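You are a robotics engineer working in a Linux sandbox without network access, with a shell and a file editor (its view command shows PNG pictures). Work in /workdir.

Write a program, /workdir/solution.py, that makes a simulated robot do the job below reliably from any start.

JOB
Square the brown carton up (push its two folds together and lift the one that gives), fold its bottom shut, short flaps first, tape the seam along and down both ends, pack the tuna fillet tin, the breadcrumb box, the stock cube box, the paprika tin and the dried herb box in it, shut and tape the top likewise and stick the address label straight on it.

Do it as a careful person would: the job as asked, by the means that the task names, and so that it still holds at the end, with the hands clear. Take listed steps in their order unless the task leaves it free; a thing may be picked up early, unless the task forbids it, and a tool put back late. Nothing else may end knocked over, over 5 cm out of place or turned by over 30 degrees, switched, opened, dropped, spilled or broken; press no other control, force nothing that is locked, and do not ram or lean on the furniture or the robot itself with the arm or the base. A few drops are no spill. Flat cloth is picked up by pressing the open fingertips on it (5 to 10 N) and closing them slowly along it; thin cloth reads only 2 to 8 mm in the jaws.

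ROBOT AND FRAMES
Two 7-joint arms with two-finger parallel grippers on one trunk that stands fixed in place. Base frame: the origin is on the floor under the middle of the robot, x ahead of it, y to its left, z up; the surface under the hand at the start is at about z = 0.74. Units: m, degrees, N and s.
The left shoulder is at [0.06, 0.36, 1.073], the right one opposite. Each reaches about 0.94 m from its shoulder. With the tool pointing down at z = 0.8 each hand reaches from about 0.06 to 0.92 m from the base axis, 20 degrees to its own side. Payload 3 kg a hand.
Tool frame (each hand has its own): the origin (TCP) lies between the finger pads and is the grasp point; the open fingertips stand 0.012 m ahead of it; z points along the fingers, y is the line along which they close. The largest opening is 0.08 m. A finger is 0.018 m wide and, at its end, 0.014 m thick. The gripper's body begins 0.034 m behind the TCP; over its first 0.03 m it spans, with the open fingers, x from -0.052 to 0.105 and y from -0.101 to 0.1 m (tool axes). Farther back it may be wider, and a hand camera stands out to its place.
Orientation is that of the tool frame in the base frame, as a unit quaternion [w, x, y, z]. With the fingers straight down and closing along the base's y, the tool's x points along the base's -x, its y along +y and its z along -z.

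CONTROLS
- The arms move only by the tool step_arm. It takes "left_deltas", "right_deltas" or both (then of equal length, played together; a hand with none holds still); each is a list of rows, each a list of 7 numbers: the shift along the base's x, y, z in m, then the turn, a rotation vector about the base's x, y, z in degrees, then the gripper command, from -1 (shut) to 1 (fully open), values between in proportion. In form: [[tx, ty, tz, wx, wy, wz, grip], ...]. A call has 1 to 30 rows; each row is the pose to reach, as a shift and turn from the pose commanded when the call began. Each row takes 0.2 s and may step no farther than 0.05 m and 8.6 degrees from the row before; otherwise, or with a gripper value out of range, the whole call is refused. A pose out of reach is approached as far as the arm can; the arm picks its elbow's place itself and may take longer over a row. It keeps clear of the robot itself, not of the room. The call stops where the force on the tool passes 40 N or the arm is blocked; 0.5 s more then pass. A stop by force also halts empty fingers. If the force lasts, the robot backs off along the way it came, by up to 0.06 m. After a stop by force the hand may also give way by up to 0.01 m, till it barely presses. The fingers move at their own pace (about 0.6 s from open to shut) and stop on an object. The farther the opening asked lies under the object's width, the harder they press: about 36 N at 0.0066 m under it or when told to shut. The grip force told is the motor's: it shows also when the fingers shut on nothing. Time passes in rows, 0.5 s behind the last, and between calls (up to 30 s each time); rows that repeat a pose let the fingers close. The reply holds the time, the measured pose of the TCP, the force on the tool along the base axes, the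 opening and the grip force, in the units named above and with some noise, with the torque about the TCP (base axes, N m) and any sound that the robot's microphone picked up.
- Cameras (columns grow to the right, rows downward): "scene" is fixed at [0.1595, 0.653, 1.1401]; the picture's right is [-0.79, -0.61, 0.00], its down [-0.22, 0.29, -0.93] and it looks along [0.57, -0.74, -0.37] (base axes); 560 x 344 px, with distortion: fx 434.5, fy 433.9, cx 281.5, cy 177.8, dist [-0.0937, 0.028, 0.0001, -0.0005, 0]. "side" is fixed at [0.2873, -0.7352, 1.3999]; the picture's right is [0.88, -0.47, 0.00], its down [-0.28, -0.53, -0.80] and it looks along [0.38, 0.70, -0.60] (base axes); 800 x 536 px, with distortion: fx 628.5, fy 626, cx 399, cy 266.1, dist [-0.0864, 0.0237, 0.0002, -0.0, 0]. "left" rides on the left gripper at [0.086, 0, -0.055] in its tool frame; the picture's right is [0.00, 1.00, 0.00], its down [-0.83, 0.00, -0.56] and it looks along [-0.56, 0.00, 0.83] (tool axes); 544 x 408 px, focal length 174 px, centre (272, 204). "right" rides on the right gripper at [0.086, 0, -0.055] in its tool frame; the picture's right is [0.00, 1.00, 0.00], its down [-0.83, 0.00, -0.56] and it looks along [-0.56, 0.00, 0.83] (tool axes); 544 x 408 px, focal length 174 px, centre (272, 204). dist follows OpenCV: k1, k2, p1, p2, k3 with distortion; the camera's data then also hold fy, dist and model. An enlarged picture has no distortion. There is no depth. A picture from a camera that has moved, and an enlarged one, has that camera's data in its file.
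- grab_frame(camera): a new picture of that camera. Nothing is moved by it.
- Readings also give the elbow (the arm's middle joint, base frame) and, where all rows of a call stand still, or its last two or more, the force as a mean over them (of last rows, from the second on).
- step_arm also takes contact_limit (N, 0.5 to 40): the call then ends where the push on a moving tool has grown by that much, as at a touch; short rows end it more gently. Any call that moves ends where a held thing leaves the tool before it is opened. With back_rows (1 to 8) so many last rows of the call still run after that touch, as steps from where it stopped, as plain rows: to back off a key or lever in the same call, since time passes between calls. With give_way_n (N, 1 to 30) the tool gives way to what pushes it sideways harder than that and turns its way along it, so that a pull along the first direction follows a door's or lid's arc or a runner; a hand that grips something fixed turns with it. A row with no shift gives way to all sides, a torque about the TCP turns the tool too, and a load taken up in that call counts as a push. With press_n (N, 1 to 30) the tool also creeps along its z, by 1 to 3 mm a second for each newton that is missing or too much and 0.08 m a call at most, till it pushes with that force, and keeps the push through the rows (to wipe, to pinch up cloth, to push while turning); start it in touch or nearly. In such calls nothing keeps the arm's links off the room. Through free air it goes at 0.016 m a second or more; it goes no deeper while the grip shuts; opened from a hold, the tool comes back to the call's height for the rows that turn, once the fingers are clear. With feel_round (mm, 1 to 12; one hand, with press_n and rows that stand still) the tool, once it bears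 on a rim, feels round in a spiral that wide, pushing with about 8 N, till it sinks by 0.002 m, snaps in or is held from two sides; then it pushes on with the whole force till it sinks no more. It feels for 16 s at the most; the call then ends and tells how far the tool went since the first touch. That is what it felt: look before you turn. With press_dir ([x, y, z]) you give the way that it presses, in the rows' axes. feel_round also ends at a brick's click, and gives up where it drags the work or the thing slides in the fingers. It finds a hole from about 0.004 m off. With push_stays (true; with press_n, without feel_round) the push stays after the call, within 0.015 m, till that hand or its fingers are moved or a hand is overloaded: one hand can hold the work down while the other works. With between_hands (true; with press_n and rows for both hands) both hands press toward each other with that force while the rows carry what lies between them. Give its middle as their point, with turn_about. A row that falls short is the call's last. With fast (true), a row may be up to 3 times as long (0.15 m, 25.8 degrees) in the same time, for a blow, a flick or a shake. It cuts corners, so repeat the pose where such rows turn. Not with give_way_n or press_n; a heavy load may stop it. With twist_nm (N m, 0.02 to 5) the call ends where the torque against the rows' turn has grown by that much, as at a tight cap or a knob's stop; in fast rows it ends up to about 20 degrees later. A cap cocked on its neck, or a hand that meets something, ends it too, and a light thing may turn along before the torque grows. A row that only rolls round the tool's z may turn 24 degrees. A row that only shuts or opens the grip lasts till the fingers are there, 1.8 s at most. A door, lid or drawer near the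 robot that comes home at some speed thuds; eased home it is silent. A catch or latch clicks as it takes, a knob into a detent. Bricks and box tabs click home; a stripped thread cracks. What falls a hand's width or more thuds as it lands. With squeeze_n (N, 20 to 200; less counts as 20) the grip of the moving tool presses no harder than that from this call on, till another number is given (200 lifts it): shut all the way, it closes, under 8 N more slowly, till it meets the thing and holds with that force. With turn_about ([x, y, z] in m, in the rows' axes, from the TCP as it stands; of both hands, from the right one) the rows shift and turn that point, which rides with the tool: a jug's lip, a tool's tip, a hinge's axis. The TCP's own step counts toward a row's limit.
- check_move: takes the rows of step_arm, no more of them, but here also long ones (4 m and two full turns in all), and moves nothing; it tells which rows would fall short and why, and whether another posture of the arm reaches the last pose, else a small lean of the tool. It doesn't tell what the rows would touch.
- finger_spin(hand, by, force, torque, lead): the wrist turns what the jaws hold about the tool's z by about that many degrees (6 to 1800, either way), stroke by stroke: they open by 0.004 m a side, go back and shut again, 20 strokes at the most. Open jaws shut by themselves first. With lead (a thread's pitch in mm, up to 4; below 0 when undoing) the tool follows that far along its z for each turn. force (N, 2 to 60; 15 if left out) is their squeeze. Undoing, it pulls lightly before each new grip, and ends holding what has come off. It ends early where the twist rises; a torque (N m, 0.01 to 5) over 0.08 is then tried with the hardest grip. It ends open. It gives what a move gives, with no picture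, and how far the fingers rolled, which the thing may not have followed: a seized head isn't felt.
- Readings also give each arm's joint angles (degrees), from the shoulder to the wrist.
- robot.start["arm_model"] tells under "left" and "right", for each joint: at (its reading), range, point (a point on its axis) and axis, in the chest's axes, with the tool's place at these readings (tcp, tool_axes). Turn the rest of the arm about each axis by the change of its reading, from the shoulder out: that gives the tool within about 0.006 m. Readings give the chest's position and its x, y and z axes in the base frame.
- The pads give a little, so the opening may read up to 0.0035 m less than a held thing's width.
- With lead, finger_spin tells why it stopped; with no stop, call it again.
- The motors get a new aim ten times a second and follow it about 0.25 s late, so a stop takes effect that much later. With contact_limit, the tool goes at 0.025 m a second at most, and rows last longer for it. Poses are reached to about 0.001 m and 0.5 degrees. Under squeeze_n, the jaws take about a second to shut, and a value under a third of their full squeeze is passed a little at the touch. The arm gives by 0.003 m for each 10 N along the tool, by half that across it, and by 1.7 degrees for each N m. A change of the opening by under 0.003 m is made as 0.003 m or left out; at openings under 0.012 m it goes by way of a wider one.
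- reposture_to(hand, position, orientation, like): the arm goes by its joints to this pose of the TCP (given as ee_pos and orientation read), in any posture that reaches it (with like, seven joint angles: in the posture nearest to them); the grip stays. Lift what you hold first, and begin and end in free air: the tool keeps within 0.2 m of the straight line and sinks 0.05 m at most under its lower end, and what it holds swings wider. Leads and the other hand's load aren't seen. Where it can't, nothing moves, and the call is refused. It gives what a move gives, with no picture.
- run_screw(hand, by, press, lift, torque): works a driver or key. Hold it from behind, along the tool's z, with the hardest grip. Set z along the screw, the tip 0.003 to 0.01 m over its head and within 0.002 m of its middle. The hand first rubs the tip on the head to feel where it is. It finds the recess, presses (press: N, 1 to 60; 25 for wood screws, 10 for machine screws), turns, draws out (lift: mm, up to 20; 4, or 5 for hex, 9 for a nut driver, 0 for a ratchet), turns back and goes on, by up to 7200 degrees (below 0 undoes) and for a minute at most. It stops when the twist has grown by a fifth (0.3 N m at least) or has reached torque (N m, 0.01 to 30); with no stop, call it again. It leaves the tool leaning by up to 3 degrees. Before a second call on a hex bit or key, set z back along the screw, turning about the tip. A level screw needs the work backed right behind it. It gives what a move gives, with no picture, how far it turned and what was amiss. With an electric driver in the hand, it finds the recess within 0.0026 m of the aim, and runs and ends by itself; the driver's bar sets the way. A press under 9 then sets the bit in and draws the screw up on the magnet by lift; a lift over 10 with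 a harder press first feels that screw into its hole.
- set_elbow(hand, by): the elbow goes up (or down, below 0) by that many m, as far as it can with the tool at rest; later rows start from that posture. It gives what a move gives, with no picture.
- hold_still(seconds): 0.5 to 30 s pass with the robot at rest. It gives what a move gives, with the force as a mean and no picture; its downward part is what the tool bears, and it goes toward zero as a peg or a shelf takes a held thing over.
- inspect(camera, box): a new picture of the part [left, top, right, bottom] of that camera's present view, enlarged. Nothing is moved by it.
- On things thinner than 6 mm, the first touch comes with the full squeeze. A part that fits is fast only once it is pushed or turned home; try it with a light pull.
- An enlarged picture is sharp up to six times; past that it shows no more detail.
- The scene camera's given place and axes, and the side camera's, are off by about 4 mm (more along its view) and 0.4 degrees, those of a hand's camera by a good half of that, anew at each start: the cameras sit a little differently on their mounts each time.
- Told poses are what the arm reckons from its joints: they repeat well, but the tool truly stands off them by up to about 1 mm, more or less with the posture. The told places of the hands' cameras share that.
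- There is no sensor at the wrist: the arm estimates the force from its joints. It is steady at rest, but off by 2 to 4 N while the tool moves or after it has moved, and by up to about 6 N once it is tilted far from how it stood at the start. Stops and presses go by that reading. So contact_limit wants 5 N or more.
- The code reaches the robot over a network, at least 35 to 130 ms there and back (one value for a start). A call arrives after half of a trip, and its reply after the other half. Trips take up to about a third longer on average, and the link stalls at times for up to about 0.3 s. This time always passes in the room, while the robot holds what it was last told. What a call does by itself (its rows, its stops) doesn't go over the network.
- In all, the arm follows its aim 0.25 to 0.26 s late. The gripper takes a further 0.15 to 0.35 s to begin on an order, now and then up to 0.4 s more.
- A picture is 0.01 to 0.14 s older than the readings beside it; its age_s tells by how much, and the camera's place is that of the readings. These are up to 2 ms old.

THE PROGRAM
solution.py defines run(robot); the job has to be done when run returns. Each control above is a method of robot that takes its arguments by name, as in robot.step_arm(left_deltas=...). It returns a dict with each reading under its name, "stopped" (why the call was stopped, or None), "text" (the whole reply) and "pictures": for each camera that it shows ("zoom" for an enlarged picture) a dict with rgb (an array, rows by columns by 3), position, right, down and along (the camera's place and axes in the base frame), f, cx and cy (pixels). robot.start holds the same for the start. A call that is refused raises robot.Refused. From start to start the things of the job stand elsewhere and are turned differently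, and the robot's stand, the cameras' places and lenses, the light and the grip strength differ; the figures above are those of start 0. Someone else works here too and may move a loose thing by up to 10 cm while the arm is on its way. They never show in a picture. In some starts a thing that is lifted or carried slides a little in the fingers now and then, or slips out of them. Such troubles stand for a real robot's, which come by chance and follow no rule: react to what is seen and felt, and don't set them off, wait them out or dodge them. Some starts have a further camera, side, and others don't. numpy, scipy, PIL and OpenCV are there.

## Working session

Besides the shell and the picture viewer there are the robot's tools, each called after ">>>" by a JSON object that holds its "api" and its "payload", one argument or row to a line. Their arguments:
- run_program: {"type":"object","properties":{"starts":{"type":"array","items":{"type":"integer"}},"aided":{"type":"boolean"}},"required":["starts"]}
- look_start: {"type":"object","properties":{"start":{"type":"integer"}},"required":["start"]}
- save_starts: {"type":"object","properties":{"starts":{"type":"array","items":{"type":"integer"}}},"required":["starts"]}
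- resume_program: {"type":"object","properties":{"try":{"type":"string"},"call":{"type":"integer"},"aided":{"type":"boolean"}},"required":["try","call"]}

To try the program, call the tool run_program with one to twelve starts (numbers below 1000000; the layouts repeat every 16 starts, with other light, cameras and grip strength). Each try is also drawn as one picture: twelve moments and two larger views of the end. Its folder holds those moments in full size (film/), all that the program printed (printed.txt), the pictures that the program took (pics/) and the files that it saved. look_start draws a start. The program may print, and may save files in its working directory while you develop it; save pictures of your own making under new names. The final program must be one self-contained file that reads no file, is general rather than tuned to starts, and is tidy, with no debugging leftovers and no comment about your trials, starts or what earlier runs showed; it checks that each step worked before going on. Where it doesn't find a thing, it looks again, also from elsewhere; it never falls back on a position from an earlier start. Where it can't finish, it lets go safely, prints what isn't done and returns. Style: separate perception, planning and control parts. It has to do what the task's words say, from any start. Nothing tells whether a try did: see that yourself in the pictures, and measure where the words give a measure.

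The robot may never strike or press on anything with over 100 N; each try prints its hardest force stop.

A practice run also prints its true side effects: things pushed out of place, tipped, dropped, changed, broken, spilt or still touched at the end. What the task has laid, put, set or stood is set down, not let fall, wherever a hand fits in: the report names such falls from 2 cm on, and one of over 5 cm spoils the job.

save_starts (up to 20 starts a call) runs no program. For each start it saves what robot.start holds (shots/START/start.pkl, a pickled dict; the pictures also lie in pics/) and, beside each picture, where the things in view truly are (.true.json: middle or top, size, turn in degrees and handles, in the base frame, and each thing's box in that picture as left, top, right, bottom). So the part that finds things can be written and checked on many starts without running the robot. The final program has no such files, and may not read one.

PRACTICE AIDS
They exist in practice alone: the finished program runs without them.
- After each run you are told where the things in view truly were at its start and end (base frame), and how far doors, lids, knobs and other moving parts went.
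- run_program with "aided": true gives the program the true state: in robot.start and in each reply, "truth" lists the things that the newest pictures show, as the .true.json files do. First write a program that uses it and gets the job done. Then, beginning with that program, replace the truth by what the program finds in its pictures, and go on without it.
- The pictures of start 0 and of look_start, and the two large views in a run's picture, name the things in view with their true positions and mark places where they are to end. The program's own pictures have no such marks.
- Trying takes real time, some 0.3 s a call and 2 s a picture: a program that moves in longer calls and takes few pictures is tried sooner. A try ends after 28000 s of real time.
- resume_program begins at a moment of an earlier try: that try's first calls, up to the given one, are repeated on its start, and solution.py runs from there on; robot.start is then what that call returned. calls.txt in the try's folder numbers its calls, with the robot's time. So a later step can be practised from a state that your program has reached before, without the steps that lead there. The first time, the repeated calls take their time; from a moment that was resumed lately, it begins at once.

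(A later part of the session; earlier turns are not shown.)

```bash
cd /workdir && cat src/a_geometry.py src/b_perception.py
```

```text
"""Squares up, folds, tapes, packs, shuts and labels a carton with two arms.

Parts: geometry, perception, planning, control, and the job that joins them.
Lengths are in metres and angles in degrees, in the robot's base frame.
"""
from collections import namedtuple
from dataclasses import dataclass, replace
from functools import partial
from itertools import product

import cv2
import numpy as np
from scipy.optimize import least_squares
from scipy.spatial.transform import Rotation

# =============================================================================
# Geometry
# =============================================================================

X, Y, Z = np.eye(3)
HANDS = ("left", "right")
SIDE = {"left": 1, "right": -1}

TABLE = 0.740                       # height of the bench
MAT = TABLE + 0.002                 # height of the cutting mat on it
MAT_SIZE = (0.330, 0.400)

BOARD = 0.0035                      # thickness of the cardboard
LENGTH, WIDTH, DEPTH = 0.220, 0.150, 0.091      # the carton's walls
FLAP = 0.075
WALLS = ("far", "left", "near", "right")        # the short ones are far and near

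GOODS = {                           # length, width, height, in packing order
    "tuna fillet tin": (0.100, 0.055, 0.027),
    "breadcrumb box": (0.088, 0.052, 0.032),
    "stock cube box": (0.068, 0.034, 0.024),
    "paprika tin": (0.066, 0.042, 0.030),
    "dried herb box": (0.060, 0.036, 0.026),
}
LABEL = (0.114, 0.076)
LABEL_HEIGHT = TABLE + 0.075        # on its feeder
FEEDER = (0.118, 0.120, 0.075)
ROLL, HUB, ROLLER = 0.054, 0.0368, 0.012        # radii on the tape gun
GUN_TOP = TABLE + 0.050                         # the gun lies on its side
GRIP_FROM_HUB = np.array([-0.077, -0.025, -0.024])
HANDLE_FROM_HUB = np.array([-0.128, -0.025, -0.021])
ROLLER_FROM_GRIP = np.array([0.1805, -0.036, 0.002])


def sin(degrees):
    return np.sin(np.radians(degrees))


def cos(degrees):
    return np.cos(np.radians(degrees))


def unit(vector):
    return np.asarray(vector, float) / np.linalg.norm(vector)


def heading(yaw):
    return np.array([cos(yaw), sin(yaw), 0.0])


def yaw_of(vector):
    return float(np.degrees(np.arctan2(vector[1], vector[0])))


def wrap(angle, period=360):
    return (angle + period / 2) % period - period / 2


def at_height(point, z):
    return np.array([point[0], point[1], z])


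def grid(xs, ys, z):
    return np.stack(np.broadcast_arrays(np.asarray(xs)[:, None], ys, z), axis=-1)


def rotation(axis, degrees):
    return Rotation.from_rotvec(unit(axis) * np.radians(degrees)).as_matrix()


def turn_between(start, end):
    """Rotation vector, in degrees, that takes one orientation to another."""
    return np.degrees(Rotation.from_matrix(end @ start.T).as_rotvec())


def tool_frame(fingers, camera):
    """Orientation with the fingers along one direction and the camera toward another."""
    z = unit(fingers)
    x = unit(camera - z * (camera @ z))
    return np.column_stack([x, np.cross(z, x), z])


def down(yaw=0.0):
    """Fingers straight down; at yaw 0 the camera is on the robot's side."""
    return tool_frame(-Z, -heading(yaw))


def leaning(outward, tilt):
    """Fingers down, with the hand leaning outward and its camera on the outside."""
    return tool_frame(-Z * cos(tilt) - outward * sin(tilt), outward + Z * 1e-3)


CORNERS = np.array(list(product((-1, 1), repeat=3)))


@dataclass(frozen=True)
class Box:
    """An upright box; its length lies along the heading of its yaw."""
    centre: np.ndarray
    yaw: float
    size: tuple

    @property
    def top(self):
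        return self.centre[2] + self.size[2] / 2

    def corners(self):
        return self.centre + (CORNERS * self.size / 2) @ rotation(Z, self.yaw).T

    def distance(self, points):
        """Signed distance from each point to the surface."""
        excess = np.abs((points - self.centre) @ rotation(Z, self.yaw)) - np.array(self.size) / 2
        return np.linalg.norm(np.maximum(excess, 0), axis=-1) + np.minimum(excess.max(axis=-1), 0)


def mat_box(middle):
    return Box(middle, 0, (*MAT_SIZE, 0))


@dataclass(frozen=True)
class Carton:
    """The carton as a tube of four walls, which lies on a long wall or stands on an end."""
    x: float
    y: float
    yaw: float                      # heading of the long walls
    skew: float = 90.0              # angle between long and short walls
    lying: bool = False
    on_flaps: bool = False          # it stands on its open flaps
    flaps: tuple = (0, 0, 0, 0)     # inward fold of the upper flaps, in the order of WALLS

    @property
    def along(self):
        return heading(self.yaw)

    @property
    def across(self):
        return Z if self.lying else heading(self.yaw + 90)

    @property
    def slant(self):
        """Direction of the short walls."""
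        return self.along * cos(self.skew) + self.across * sin(self.skew)

    @property
    def axis(self):
        return heading(self.yaw - 90) if self.lying else Z

    @property
    def centre(self):
        standing = DEPTH / 2 + (FLAP if self.on_flaps else BOARD / 2)
        return np.array([self.x, self.y, MAT + (BOARD + WIDTH / 2 * sin(self.skew) if self.lying else standing)])

    @property
    def lid(self):
        """Middle of the upper face when the flaps are shut."""
        return self.centre + self.axis * (DEPTH + BOARD) / 2

    def wall(self, name):
        """Middle, outward normal, half-length and half-height of a wall, the last two as vectors."""
        sign = 1 if name in ("far", "left") else -1
        if name in ("left", "right"):
            outward = sign * self.across
            inside = self.centre + sign * self.slant * WIDTH / 2
            return inside + outward * BOARD / 2, outward, self.along * LENGTH / 2, self.axis * DEPTH / 2
        outward = sign * (self.along * sin(self.skew) - self.across * cos(self.skew))
        inside = self.centre + sign * self.along * LENGTH / 2
        return inside + outward * BOARD / 2, outward, self.slant * WIDTH / 2, self.axis * (DEPTH / 2 - BOARD)

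    def flap(self, name, fold, end=1):
        """Hinge, direction and outward normal of a flap at this fold."""
        middle, outward, _, height = self.wall(name)
        up = self.axis * end
        return middle + height * end, up * cos(fold) - outward * sin(fold), outward * cos(fold) + up * sin(fold)

    def fold(self, name):
        return self.flaps[WALLS.index(name)]

    def with_folds(self, **folds):
        return replace(self, flaps=tuple(folds.get(name, self.fold(name)) for name in WALLS))

    def panels(self):
        """Each wall and flap as a thin box: its middle and its three half-edges."""
        panels = []
        for name, fold in zip(WALLS, self.flaps):
            middle, outward, length, height = self.wall(name)
            panels.append([middle, length, height, outward * BOARD / 2])
            for end, angle in ((1, fold), (-1, 0 if self.lying or self.on_flaps else 90)):
                hinge, direction, normal = self.flap(name, angle, end)
                panels.append([hinge + direction * FLAP / 2, length - unit(length) * 0.003,
                               direction * FLAP / 2, normal * BOARD / 2])
        return np.array(panels)


# =============================================================================
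# Perception
# =============================================================================

WOOD = np.array([0.418, 0.335, 0.247])      # shares of red, green and blue in the bench
# Each colour is a stretch, from pale to deep, in the plane of
# (red less blue, green less their mean), both as shares of the sum.
COLOURS = {
    "blue": ((-0.045, -0.003), (-0.32, -0.012)),
    "yellow": ((0.075, 0.020), (0.38, 0.095)),
    "green": ((0.000, 0.028), (-0.03, 0.220)),
    "red": ((0.045, -0.020), (0.55, -0.200)),
    "purple": ((-0.018, -0.032), (-0.14, -0.200)),
    "brown": ((0.150, 0.001), (0.23, 0.001)),
    "orange": ((0.330, -0.008), (0.55, -0.030)),
    "mat": ((-0.045, 0.055), (-0.075, 0.070)),
    "grey": ((-0.020, 0.000), (0.02, 0.000)),
}
PACKAGING = dict(zip(GOODS, ("blue", "yellow", "green", "red", "purple")))
FRINGES = {"red": "purple", "yellow": "green", "green": "mat"}      # colour: whose blurred rim mimics it


def morph(mask, operation, size):
    kernel = cv2.getStructuringElement(cv2.MORPH_ELLIPSE, (size, size))
    return cv2.morphologyEx(mask.astype(np.uint8), operation, kernel) > 0


def hulls(mask, least_area):
    contours = cv2.findContours(mask.astype(np.uint8), cv2.RETR_EXTERNAL, cv2.CHAIN_APPROX_SIMPLE)[0]
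    return [cv2.convexHull(c)[:, 0].astype(float) for c in contours if cv2.contourArea(c) >= least_area]


def white_balance(picture):
    """Gains that give the bench its true colour and a brightness of one half."""
    rgb = picture["rgb"].astype(np.float32) / 255
    hue, saturation, value = cv2.split(cv2.cvtColor(rgb, cv2.COLOR_RGB2HSV))
    wood = rgb[(hue > 15) & (hue < 50) & (saturation > 0.28) & (saturation < 0.6) & (value > 0.25)]
    if len(wood) < 2000:
        return np.ones(3, np.float32)
    total = wood.sum(axis=1, keepdims=True)
    return (WOOD / np.median(wood / total, axis=0) * 1.5 / np.median(total)).astype(np.float32)


class View:
    """A picture of a hand's camera, with its geometry and its colours."""

    def __init__(self, picture, gains, mount):
        self.picture = picture
        self.focal = picture["f"]
        self.middle = np.array([picture["cx"], picture["cy"]]) - 0.5
        self.origin, self.axes = self.placed(mount)
        rgb = cv2.GaussianBlur(picture["rgb"].astype(np.float32) / 255 * gains, (0, 0), 0.7)
        red, green, blue = cv2.split(rgb)
        total = red + green + blue + 0.01
        self.shape = total.shape
        self.brightness = total / 3
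        warm, leafy = (red - blue) / total, (green - (red + blue) / 2) / total * 2.5
        self.deep_red = (warm > 0.12) & (leafy < -0.17)
        self.greener = 3 * (green - red * WOOD[1] / WOOD[0])        # than wood or cardboard, in light or shade
        self.tone = np.dstack([self.greener, 2 * (blue - red * WOOD[2] / WOOD[0]), self.brightness])
        self.unlike = {}
        for colour, ((x0, y0), (x1, y1)) in COLOURS.items():
            x, y, dx, dy = warm - x0, leafy - y0 * 2.5, x1 - x0, (y1 - y0) * 2.5
            depth = np.clip((x * dx + y * dy) / (dx * dx + dy * dy), 0, 1)
            self.unlike[colour] = np.hypot(x - depth * dx, y - depth * dy)
        self.least_unlike = np.min(list(self.unlike.values()), axis=0)

    def placed(self, mount):
        """The camera's place and axes, given the shift and turn of its mount."""
        axes = np.array([self.picture[name] for name in ("right", "down", "along")])
        turn = Rotation.from_rotvec(np.radians(mount[3:])).as_matrix()
        return np.array(self.picture["position"]) + mount[:3] @ axes, turn @ axes

    def pixels(self, points, mount=None):
        origin, axes = (self.origin, self.axes) if mount is None else self.placed(mount)
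        local = (points - origin) @ axes.T
        return self.middle + self.focal * local[..., :2] / np.maximum(local[..., 2:], 1e-2)

    def on_plane(self, pixels, z):
        rays = (np.asarray(pixels, float) - self.middle) / self.focal @ self.axes[:2] + self.axes[2]
        return self.origin + rays * (z - self.origin[2]) / np.minimum(rays[..., 2:], -1e-3)

    def scale(self, points):
        """Pixels per metre at these points."""
        return self.focal / np.maximum((points - self.origin) @ self.axes[2], 1e-2)

    def shows(self, pixels, margin=0):
        return np.all((pixels >= margin) & (pixels <= np.array(self.shape[::-1]) - 1 - margin), axis=-1)

    def sample(self, image, pixels):
        places = pixels.reshape(len(pixels), -1, 2).astype(np.float32)
        values = cv2.remap(image.astype(np.float32), places, None, cv2.INTER_LINEAR)
        return values.reshape(pixels.shape[:-1] + image.shape[2:])

    def mask(self, colour):
        return (self.unlike[colour] <= self.least_unlike) & (self.brightness > 0.1)

    def share(self, colour, points):
        """How much of each of these points shows this colour."""
        return self.sample(self.mask(colour), self.pixels(points))

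    def outlines(self, colour, least_area):
        """The convex outlines of the patches of one colour."""
        mask = self.mask(colour)
        if colour in FRINGES:
            mask &= ~morph(morph(self.mask(FRINGES[colour]), cv2.MORPH_OPEN, 5), cv2.MORPH_DILATE, 7)
        core = morph(morph(mask, cv2.MORPH_CLOSE, 3), cv2.MORPH_OPEN, 5)
        rim = self.unlike[colour] < np.minimum(self.unlike["brown"], self.unlike["mat"])
        return hulls(morph(core, cv2.MORPH_CLOSE, 9) | (morph(core, cv2.MORPH_DILATE, 5) & rim), least_area)

    def inside(self, outline):
        return cv2.fillConvexPoly(np.zeros(self.shape, np.uint8), outline.astype(np.int32), 1) > 0

    def covered(self, box):
        """The part of the picture that a box takes up."""
        return self.inside(cv2.convexHull(self.pixels(box.corners()).astype(np.float32))[:, 0])

    def edges_near(self, ends, reach, image):
        """For short strokes in the picture: their normals, the offset of the best edge and its strength."""
        tangents = ends[:, 1] - ends[:, 0]
        tangents /= np.linalg.norm(tangents, axis=1, keepdims=True) + 1e-9
        normals = tangents[:, ::-1] * [1, -1]
        offsets = np.arange(-reach - 1.5, reach + 1.6, 0.5)
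        places = ends[:, :1] + normals[:, None] * offsets[:, None]
        profile = np.mean([self.sample(image, places + tangents[:, None] * slide) for slide in (-3, -1, 1, 3)], axis=0)
        steps = np.linalg.norm((profile[:, 6:] - profile[:, :-6]).reshape(len(ends), len(offsets) - 6, -1), axis=2)
        best = np.argmax(steps * (1 - 0.4 * (offsets[3:-3] / reach) ** 2), axis=1)
        return normals, offsets[3:-3][best], steps.max(axis=1) * self.shows(places[:, [0, -1]], 3).all(axis=1)


def fit_outline(view, outline, points_of, starts):
    """Fit a convex solid to a convex outline; gives its parameters and the misfit in metres."""
    angles = np.arange(0, 360, 10)
    directions = np.array([cos(angles), sin(angles)])
    extent = (outline @ directions).max(axis=0)

    def misfit(parameters):
        points = points_of(parameters)
        return ((view.pixels(points) @ directions).max(axis=0) - extent) / view.scale(points[0]) * 1000

    best = min((least_squares(misfit, start, loss="soft_l1", x_scale="jac", max_nfev=25) for start in starts),
               key=lambda result: result.cost)
    return best.x, np.sqrt(np.mean(best.fun ** 2)) / 1000


def fit_edges(views, images, strokes_of, start, spread, reaches, least_step, seen_at=None):
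    """Pull a model onto the edges in pictures; gives its parameters and the share of strokes that found an edge.

    strokes_of(parameters) gives for each view the pixels of both ends of short strokes along the model's edges,
    seen_at(parameters) those of them that should show, and spread how far each parameter may be off.
    """
    start, spread = np.array(start, float), np.array(spread, float)
    parameters, support = start, 0.0
    for reach in reaches:
        matches, expected = [], 0
        seen = seen_at(parameters) if seen_at else [True] * len(views)
        for view, image, ends, wanted in zip(views, images, strokes_of(parameters), seen):
            chosen = np.flatnonzero(wanted & view.shows(ends[:, 0], reach + 5))
            normals, offsets, steps = view.edges_near(ends[chosen] if len(chosen) else ends[:1], reach, image)
            found = np.flatnonzero(steps[:len(chosen)] > least_step)
            targets = ends[chosen[found], 0] + normals[found] * offsets[found, None]
            matches.append((chosen[found], normals[found], targets))
            expected += len(chosen)

        def misfits(values):
            return np.concatenate([np.sum((ends[chosen, 0] - targets) * normals, axis=1)
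                                   for ends, (chosen, normals, targets) in zip(strokes_of(values), matches)])

        weights = 0.4 / np.sqrt(1 + (misfits(parameters) / (0.4 * reach)) ** 2)
        scaled = least_squares(lambda v: np.r_[misfits(start + v * spread) * weights, v],
                               (parameters - start) / spread, loss="soft_l1", f_scale=0.5, max_nfev=4).x
        parameters = start + scaled * spread
        support = np.sum(np.abs(misfits(parameters)) < 2) / max(expected, 1)
    return parameters, support


def rectangle_strokes(centre, yaw, size, count=24):
    corners = centre + (np.array([[-1, -1, 0], [1, -1, 0], [1, 1, 0], [-1, 1, 0]]) * [*size, 0] / 2) @ rotation(Z, yaw).T
    sides = np.roll(corners, -1, axis=0) - corners
    shares = np.linspace(0.05, 0.95, count)[:, None] + [0, 0.01]
    return (corners[:, None, None] + sides[:, None, None] * shares[..., None]).reshape(-1, 2, 3)


Gun = namedtuple("Gun", "hub yaw")


def find_mat(view):
    """The middle of the cutting mat, roughly."""
    cell = 0.005
    points = grid(np.arange(0.3, 1.1, cell), np.arange(-0.9, 0.5, cell), MAT)
    cover = cv2.boxFilter(view.share("mat", points), -1, tuple(round(side / cell) for side in MAT_SIZE[::-1]),
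                          borderType=cv2.BORDER_CONSTANT)
    return points[cover >= 0.99 * cover.max()].mean(axis=0) if cover.max() > 0.12 else None


def calibrate_mounts(views, hands, mat):
    """How each hand's camera sits on its mount, from how the views disagree about the mat; and the mat's middle."""
    def mounts_of(values):
        return dict(zip(HANDS, values[5:].reshape(2, 6)))

    def strokes_of(values):
        strokes = rectangle_strokes(at_height(values, MAT - 0.001), values[2], values[3:5], 40)
        return [view.pixels(strokes, mounts_of(values)[hand]) for view, hand in zip(views, hands)]

    values, _ = fit_edges(views, [np.clip(view.greener, 0, 0.6) for view in views], strokes_of,
                          np.r_[mat[:2], 0, MAT_SIZE, np.zeros(12)],
                          [0.03, 0.03, 2, 0.002, 0.002] + [0.002, 0.002, 0.003, 0.25, 0.25, 0.25] * 2,
                          (14, 10, 6, 4, 3, 2, 2), 0.15)
    return mounts_of(values), at_height(values, MAT)


def find_good(view, name):
    """The packet of this name, resting on the bench or the mat."""
    size, found = GOODS[name], []

    def box_of(values):
        return Box(at_height(values, TABLE + size[2] / 2), values[2], size)

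    for outline in view.outlines(PACKAGING[name], 60):
        rough = view.on_plane(outline.mean(axis=0), TABLE + size[2] / 2)
        area = cv2.contourArea(outline.astype(np.float32)) / view.scale(rough) ** 2
        inside = view.inside(outline)
        if not (0.4 < area / (size[0] * size[1]) < 4 and view.shows(outline, 2).all()
                and view.mask(PACKAGING[name])[inside].mean() > 0.55 and np.median(view.brightness[inside]) > 0.22):
            continue
        values, misfit = fit_outline(view, outline, lambda v: box_of(v).corners(),
                                     [(*rough[:2], yaw) for yaw in (0, 60, 120)])
        found.append((misfit, box_of(values)))
    misfit, box = min(found, key=lambda item: item[0], default=(1, None))
    return box if misfit < 0.0045 else None


def find_gun(view):
    """The tape gun on the bench, by the red hub of its roll and its red handle."""
    cell = 0.004
    points = grid(np.arange(0.45, 1.0, cell), np.arange(-1.0, 0.3, cell), GUN_TOP)
    radii = np.hypot(*np.mgrid[-12:13, -12:13]) * cell
    disc, ring = radii < HUB - cell, (radii > HUB + cell) & (radii < ROLL - cell)
    likeness = cv2.filter2D(view.sample(view.deep_red, view.pixels(points)), -1, disc / disc.sum() - ring / ring.sum())
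    if likeness.max() < 0.8:
        return None
    angles = np.arange(0, 360, 10)[:, None] + [0, 1]
    rim = np.stack([cos(angles), sin(angles), 0 * angles], axis=-1) * HUB
    values, _ = fit_edges([view], [view.greener], lambda v: [view.pixels(at_height(v, GUN_TOP) + rim)],
                          points[likeness > 0.97 * likeness.max()].mean(axis=0)[:2], (0.01, 0.01), (8, 4, 3), 0.08)
    hub = at_height(values, GUN_TOP)
    handle = grid(np.linspace(-0.055, 0.035, 19), np.linspace(-0.014, 0.014, 15), 0) + HANDLE_FROM_HUB
    yaws = np.arange(-90, 90, 0.5)
    cover = view.sample(view.deep_red, view.pixels(np.array([hub + handle @ rotation(Z, yaw).T for yaw in yaws]))).mean(axis=(1, 2))
    if cover.max() < 0.5:
        return None
    return Gun(hub, np.average(yaws, weights=np.maximum(cover - 0.6 * cover.max(), 0)))


def find_label(view, z):
    """The address label, lying level at this height; its yaw points away from the robot."""
    def strokes_of(values):
        return [view.pixels(rectangle_strokes(at_height(values, z), values[2], LABEL))]

    white = (view.brightness > 0.55) & (view.unlike["grey"] < 0.07)
    for outline in hulls(morph(morph(white, cv2.MORPH_CLOSE, 7), cv2.MORPH_OPEN, 15), 400):
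        corners = cv2.boxPoints(cv2.minAreaRect(view.on_plane(outline, z)[:, :2].astype(np.float32) * 1000)) / 1000
        short, long = sorted(np.diff(corners[:3], axis=0), key=np.linalg.norm)
        if abs(np.linalg.norm(long) - LABEL[0]) < 0.02 and abs(np.linalg.norm(short) - LABEL[1]) < 0.02:
            values, support = fit_edges([view], [view.tone], strokes_of, [*corners.mean(axis=0), yaw_of(long)],
                                        (0.01, 0.01, 10), (8, 4, 3), 0.06)
            beside = rectangle_strokes(at_height(values, z), values[2], np.add(LABEL, 0.016))
            if support > 0.6 and view.sample(white, view.pixels(beside)).mean() < 0.2:
                return Box(at_height(values, z), wrap(values[2], 180), (*LABEL, 0.001))
    return None


class Clutter:
    """Whatever else stands on the bench. Its height is not seen, so wide things count as tall."""
    CELL = 0.004

    def __init__(self, view, known):
        self.points = grid(np.arange(0.52, 0.98, self.CELL), view.origin[1] + np.arange(-0.3, 0.35, self.CELL), TABLE)
        other = morph((view.unlike["brown"] > 0.07) | (view.brightness < 0.24), cv2.MORPH_OPEN, 3)
        for box in known:
            other &= ~view.covered(replace(box, size=tuple(np.add(box.size, 0.016))))
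        other = morph(other, cv2.MORPH_CLOSE, 9)
        taken = np.all([view.sample(other, view.pixels(self.points + Z * height)) > 0.5 for height in (0.01, 0.025)], axis=0)
        taken = morph(taken, cv2.MORPH_OPEN, 5)
        inward, outward = (cv2.distanceTransform(mask.astype(np.uint8), cv2.DIST_L2, 3) for mask in (taken, ~taken))
        self.gap = (np.minimum(outward, 100) - inward) * self.CELL

    def distance(self, points):
        cells = np.clip(np.round((points - self.points[0, 0])[..., :2] / self.CELL), 0, np.subtract(self.gap.shape, 1))
        gap = self.gap[cells[..., 0].astype(int), cells[..., 1].astype(int)]
        return np.maximum(gap, points[..., 2] - TABLE - np.maximum(0.056, -gap))


def panel_strokes():
    """Short strokes along the edges of a panel, in its own half-edges, and the two faces that meet at each."""
    strokes, faces = [], []
    for axis, count in ((0, 14), (1, 7)):
        for side, face, place in product((-1, 1), (-1, 1), np.linspace(-0.88, 0.88, count)):
            direction, first, second = np.eye(3)[axis], np.eye(3)[1 - axis] * side, Z * face
            strokes.append([first + second + direction * (place + step) for step in (0, 0.02)])
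            faces.append([first, second])
    return np.array(strokes), np.array(faces)


PANEL_STROKES, PANEL_FACES = panel_strokes()


def carton_strokes(carton):
    panels = carton.panels()
    return (panels[:, None, None, 0] + np.einsum("sek,pkd->psed", PANEL_STROKES, panels[:, 1:])).reshape(-1, 2, 3)


def carton_outline(carton, eye):
    """Which of the carton's strokes stand out against something well behind them, seen from this point."""
    panels, points = carton.panels(), carton_strokes(carton)[:, 0]
    normals = np.einsum("sek,pkd->psed", PANEL_FACES, panels[:, 1:]).reshape(-1, 2, 3)
    normals /= np.linalg.norm(normals, axis=2, keepdims=True)
    rays = (points - eye) / np.linalg.norm(points - eye, axis=1, keepdims=True)
    facing = np.einsum("sed,sd->se", normals, rays)
    outward = normals.sum(axis=1) - rays * facing.sum(axis=1, keepdims=True)
    probes = points + 0.004 * outward / (np.linalg.norm(outward, axis=1, keepdims=True) + 1e-9) + 0.012 * rays
    inverses = np.linalg.inv(panels[:, 1:])
    starts = np.einsum("pd,pdk->pk", eye - panels[:, 0], inverses)[:, None]
    spans = np.einsum("sd,pdk->psk", probes - eye, inverses) + 1e-12
    low, high = (-np.sign(spans) - starts) / spans, (np.sign(spans) - starts) / spans
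    blocked = low.max(axis=2) < np.minimum(high.min(axis=2), 1)
    return (facing[:, 0] * facing[:, 1] < 0) & ~blocked.any(axis=0)


def place_carton(views, guess, mat, yaw_range):
    """Where a carton of this shape best covers the brown on the mat and none of the green."""
    shrink, weights = 4, []
    for view in views:
        weight = view.covered(mat_box(mat)) * ((view.mask("brown") | view.mask("orange")) * 1.0 - view.mask("mat"))
        weights.append(cv2.resize(weight, None, fx=1 / shrink, fy=1 / shrink, interpolation=cv2.INTER_AREA))
    panels = guess.panels()
    quads = panels[:, None, 0] + np.array([[-1, -1], [1, -1], [1, 1], [-1, 1]]) @ panels[:, 1:3] - guess.centre

    def cover(move):
        moved = guess.centre + at_height(move, 0) + quads @ rotation(Z, move[2]).T
        total = 0.0
        for view, weight in zip(views, weights):
            canvas = np.zeros(weight.shape, np.uint8)
            for quad in ((view.pixels(moved) + 0.5) / shrink - 0.5) * 16:
                cv2.fillConvexPoly(canvas, quad.astype(np.int32), 1, shift=4)
            total += np.sum(weight * canvas) / weight.size
        return total - 0.02 * np.hypot(*move[:2])

    def climb(move):
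        for steps in np.outer((8, 4, 2, 1), (0.002, 0.002, 1)):
            for _ in range(6):
                better = max([move, *(move + np.diag(steps)), *(move - np.diag(steps))], key=cover)
                if better is move:
                    break
                move = better
        return move

    shifts = np.linspace(-0.1, 0.1, 7)
    moves = sorted(np.array(list(product(shifts, shifts, np.arange(-yaw_range, yaw_range + 1, 15)))), key=cover)
    move = max(map(climb, [np.zeros(3), *moves[-3:]]), key=cover)
    return replace(guess, x=guess.x + move[0], y=guess.y + move[1], yaw=guess.yaw + move[2])


def fit_carton(views, guess, skew_spread, fold_spread):
    """The carton that fits the edges in the pictures, from a close guess; and the share of its outline found."""
    def carton_of(values):
        return replace(guess, x=values[0], y=values[1], yaw=values[2], skew=values[3], flaps=tuple(values[4:]))

    def strokes_of(values):
        strokes = carton_strokes(carton_of(values))
        return [view.pixels(strokes) for view in views]

    values, support = fit_edges(views, [view.tone for view in views], strokes_of,
                                [guess.x, guess.y, guess.yaw, guess.skew, *guess.flaps],
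                                [0.01, 0.01, 4, skew_spread, *[fold_spread] * 4], (12, 8, 5, 3), 0.05,
                                lambda values: [carton_outline(carton_of(values), view.origin) for view in views])
    return carton_of(values), support
```

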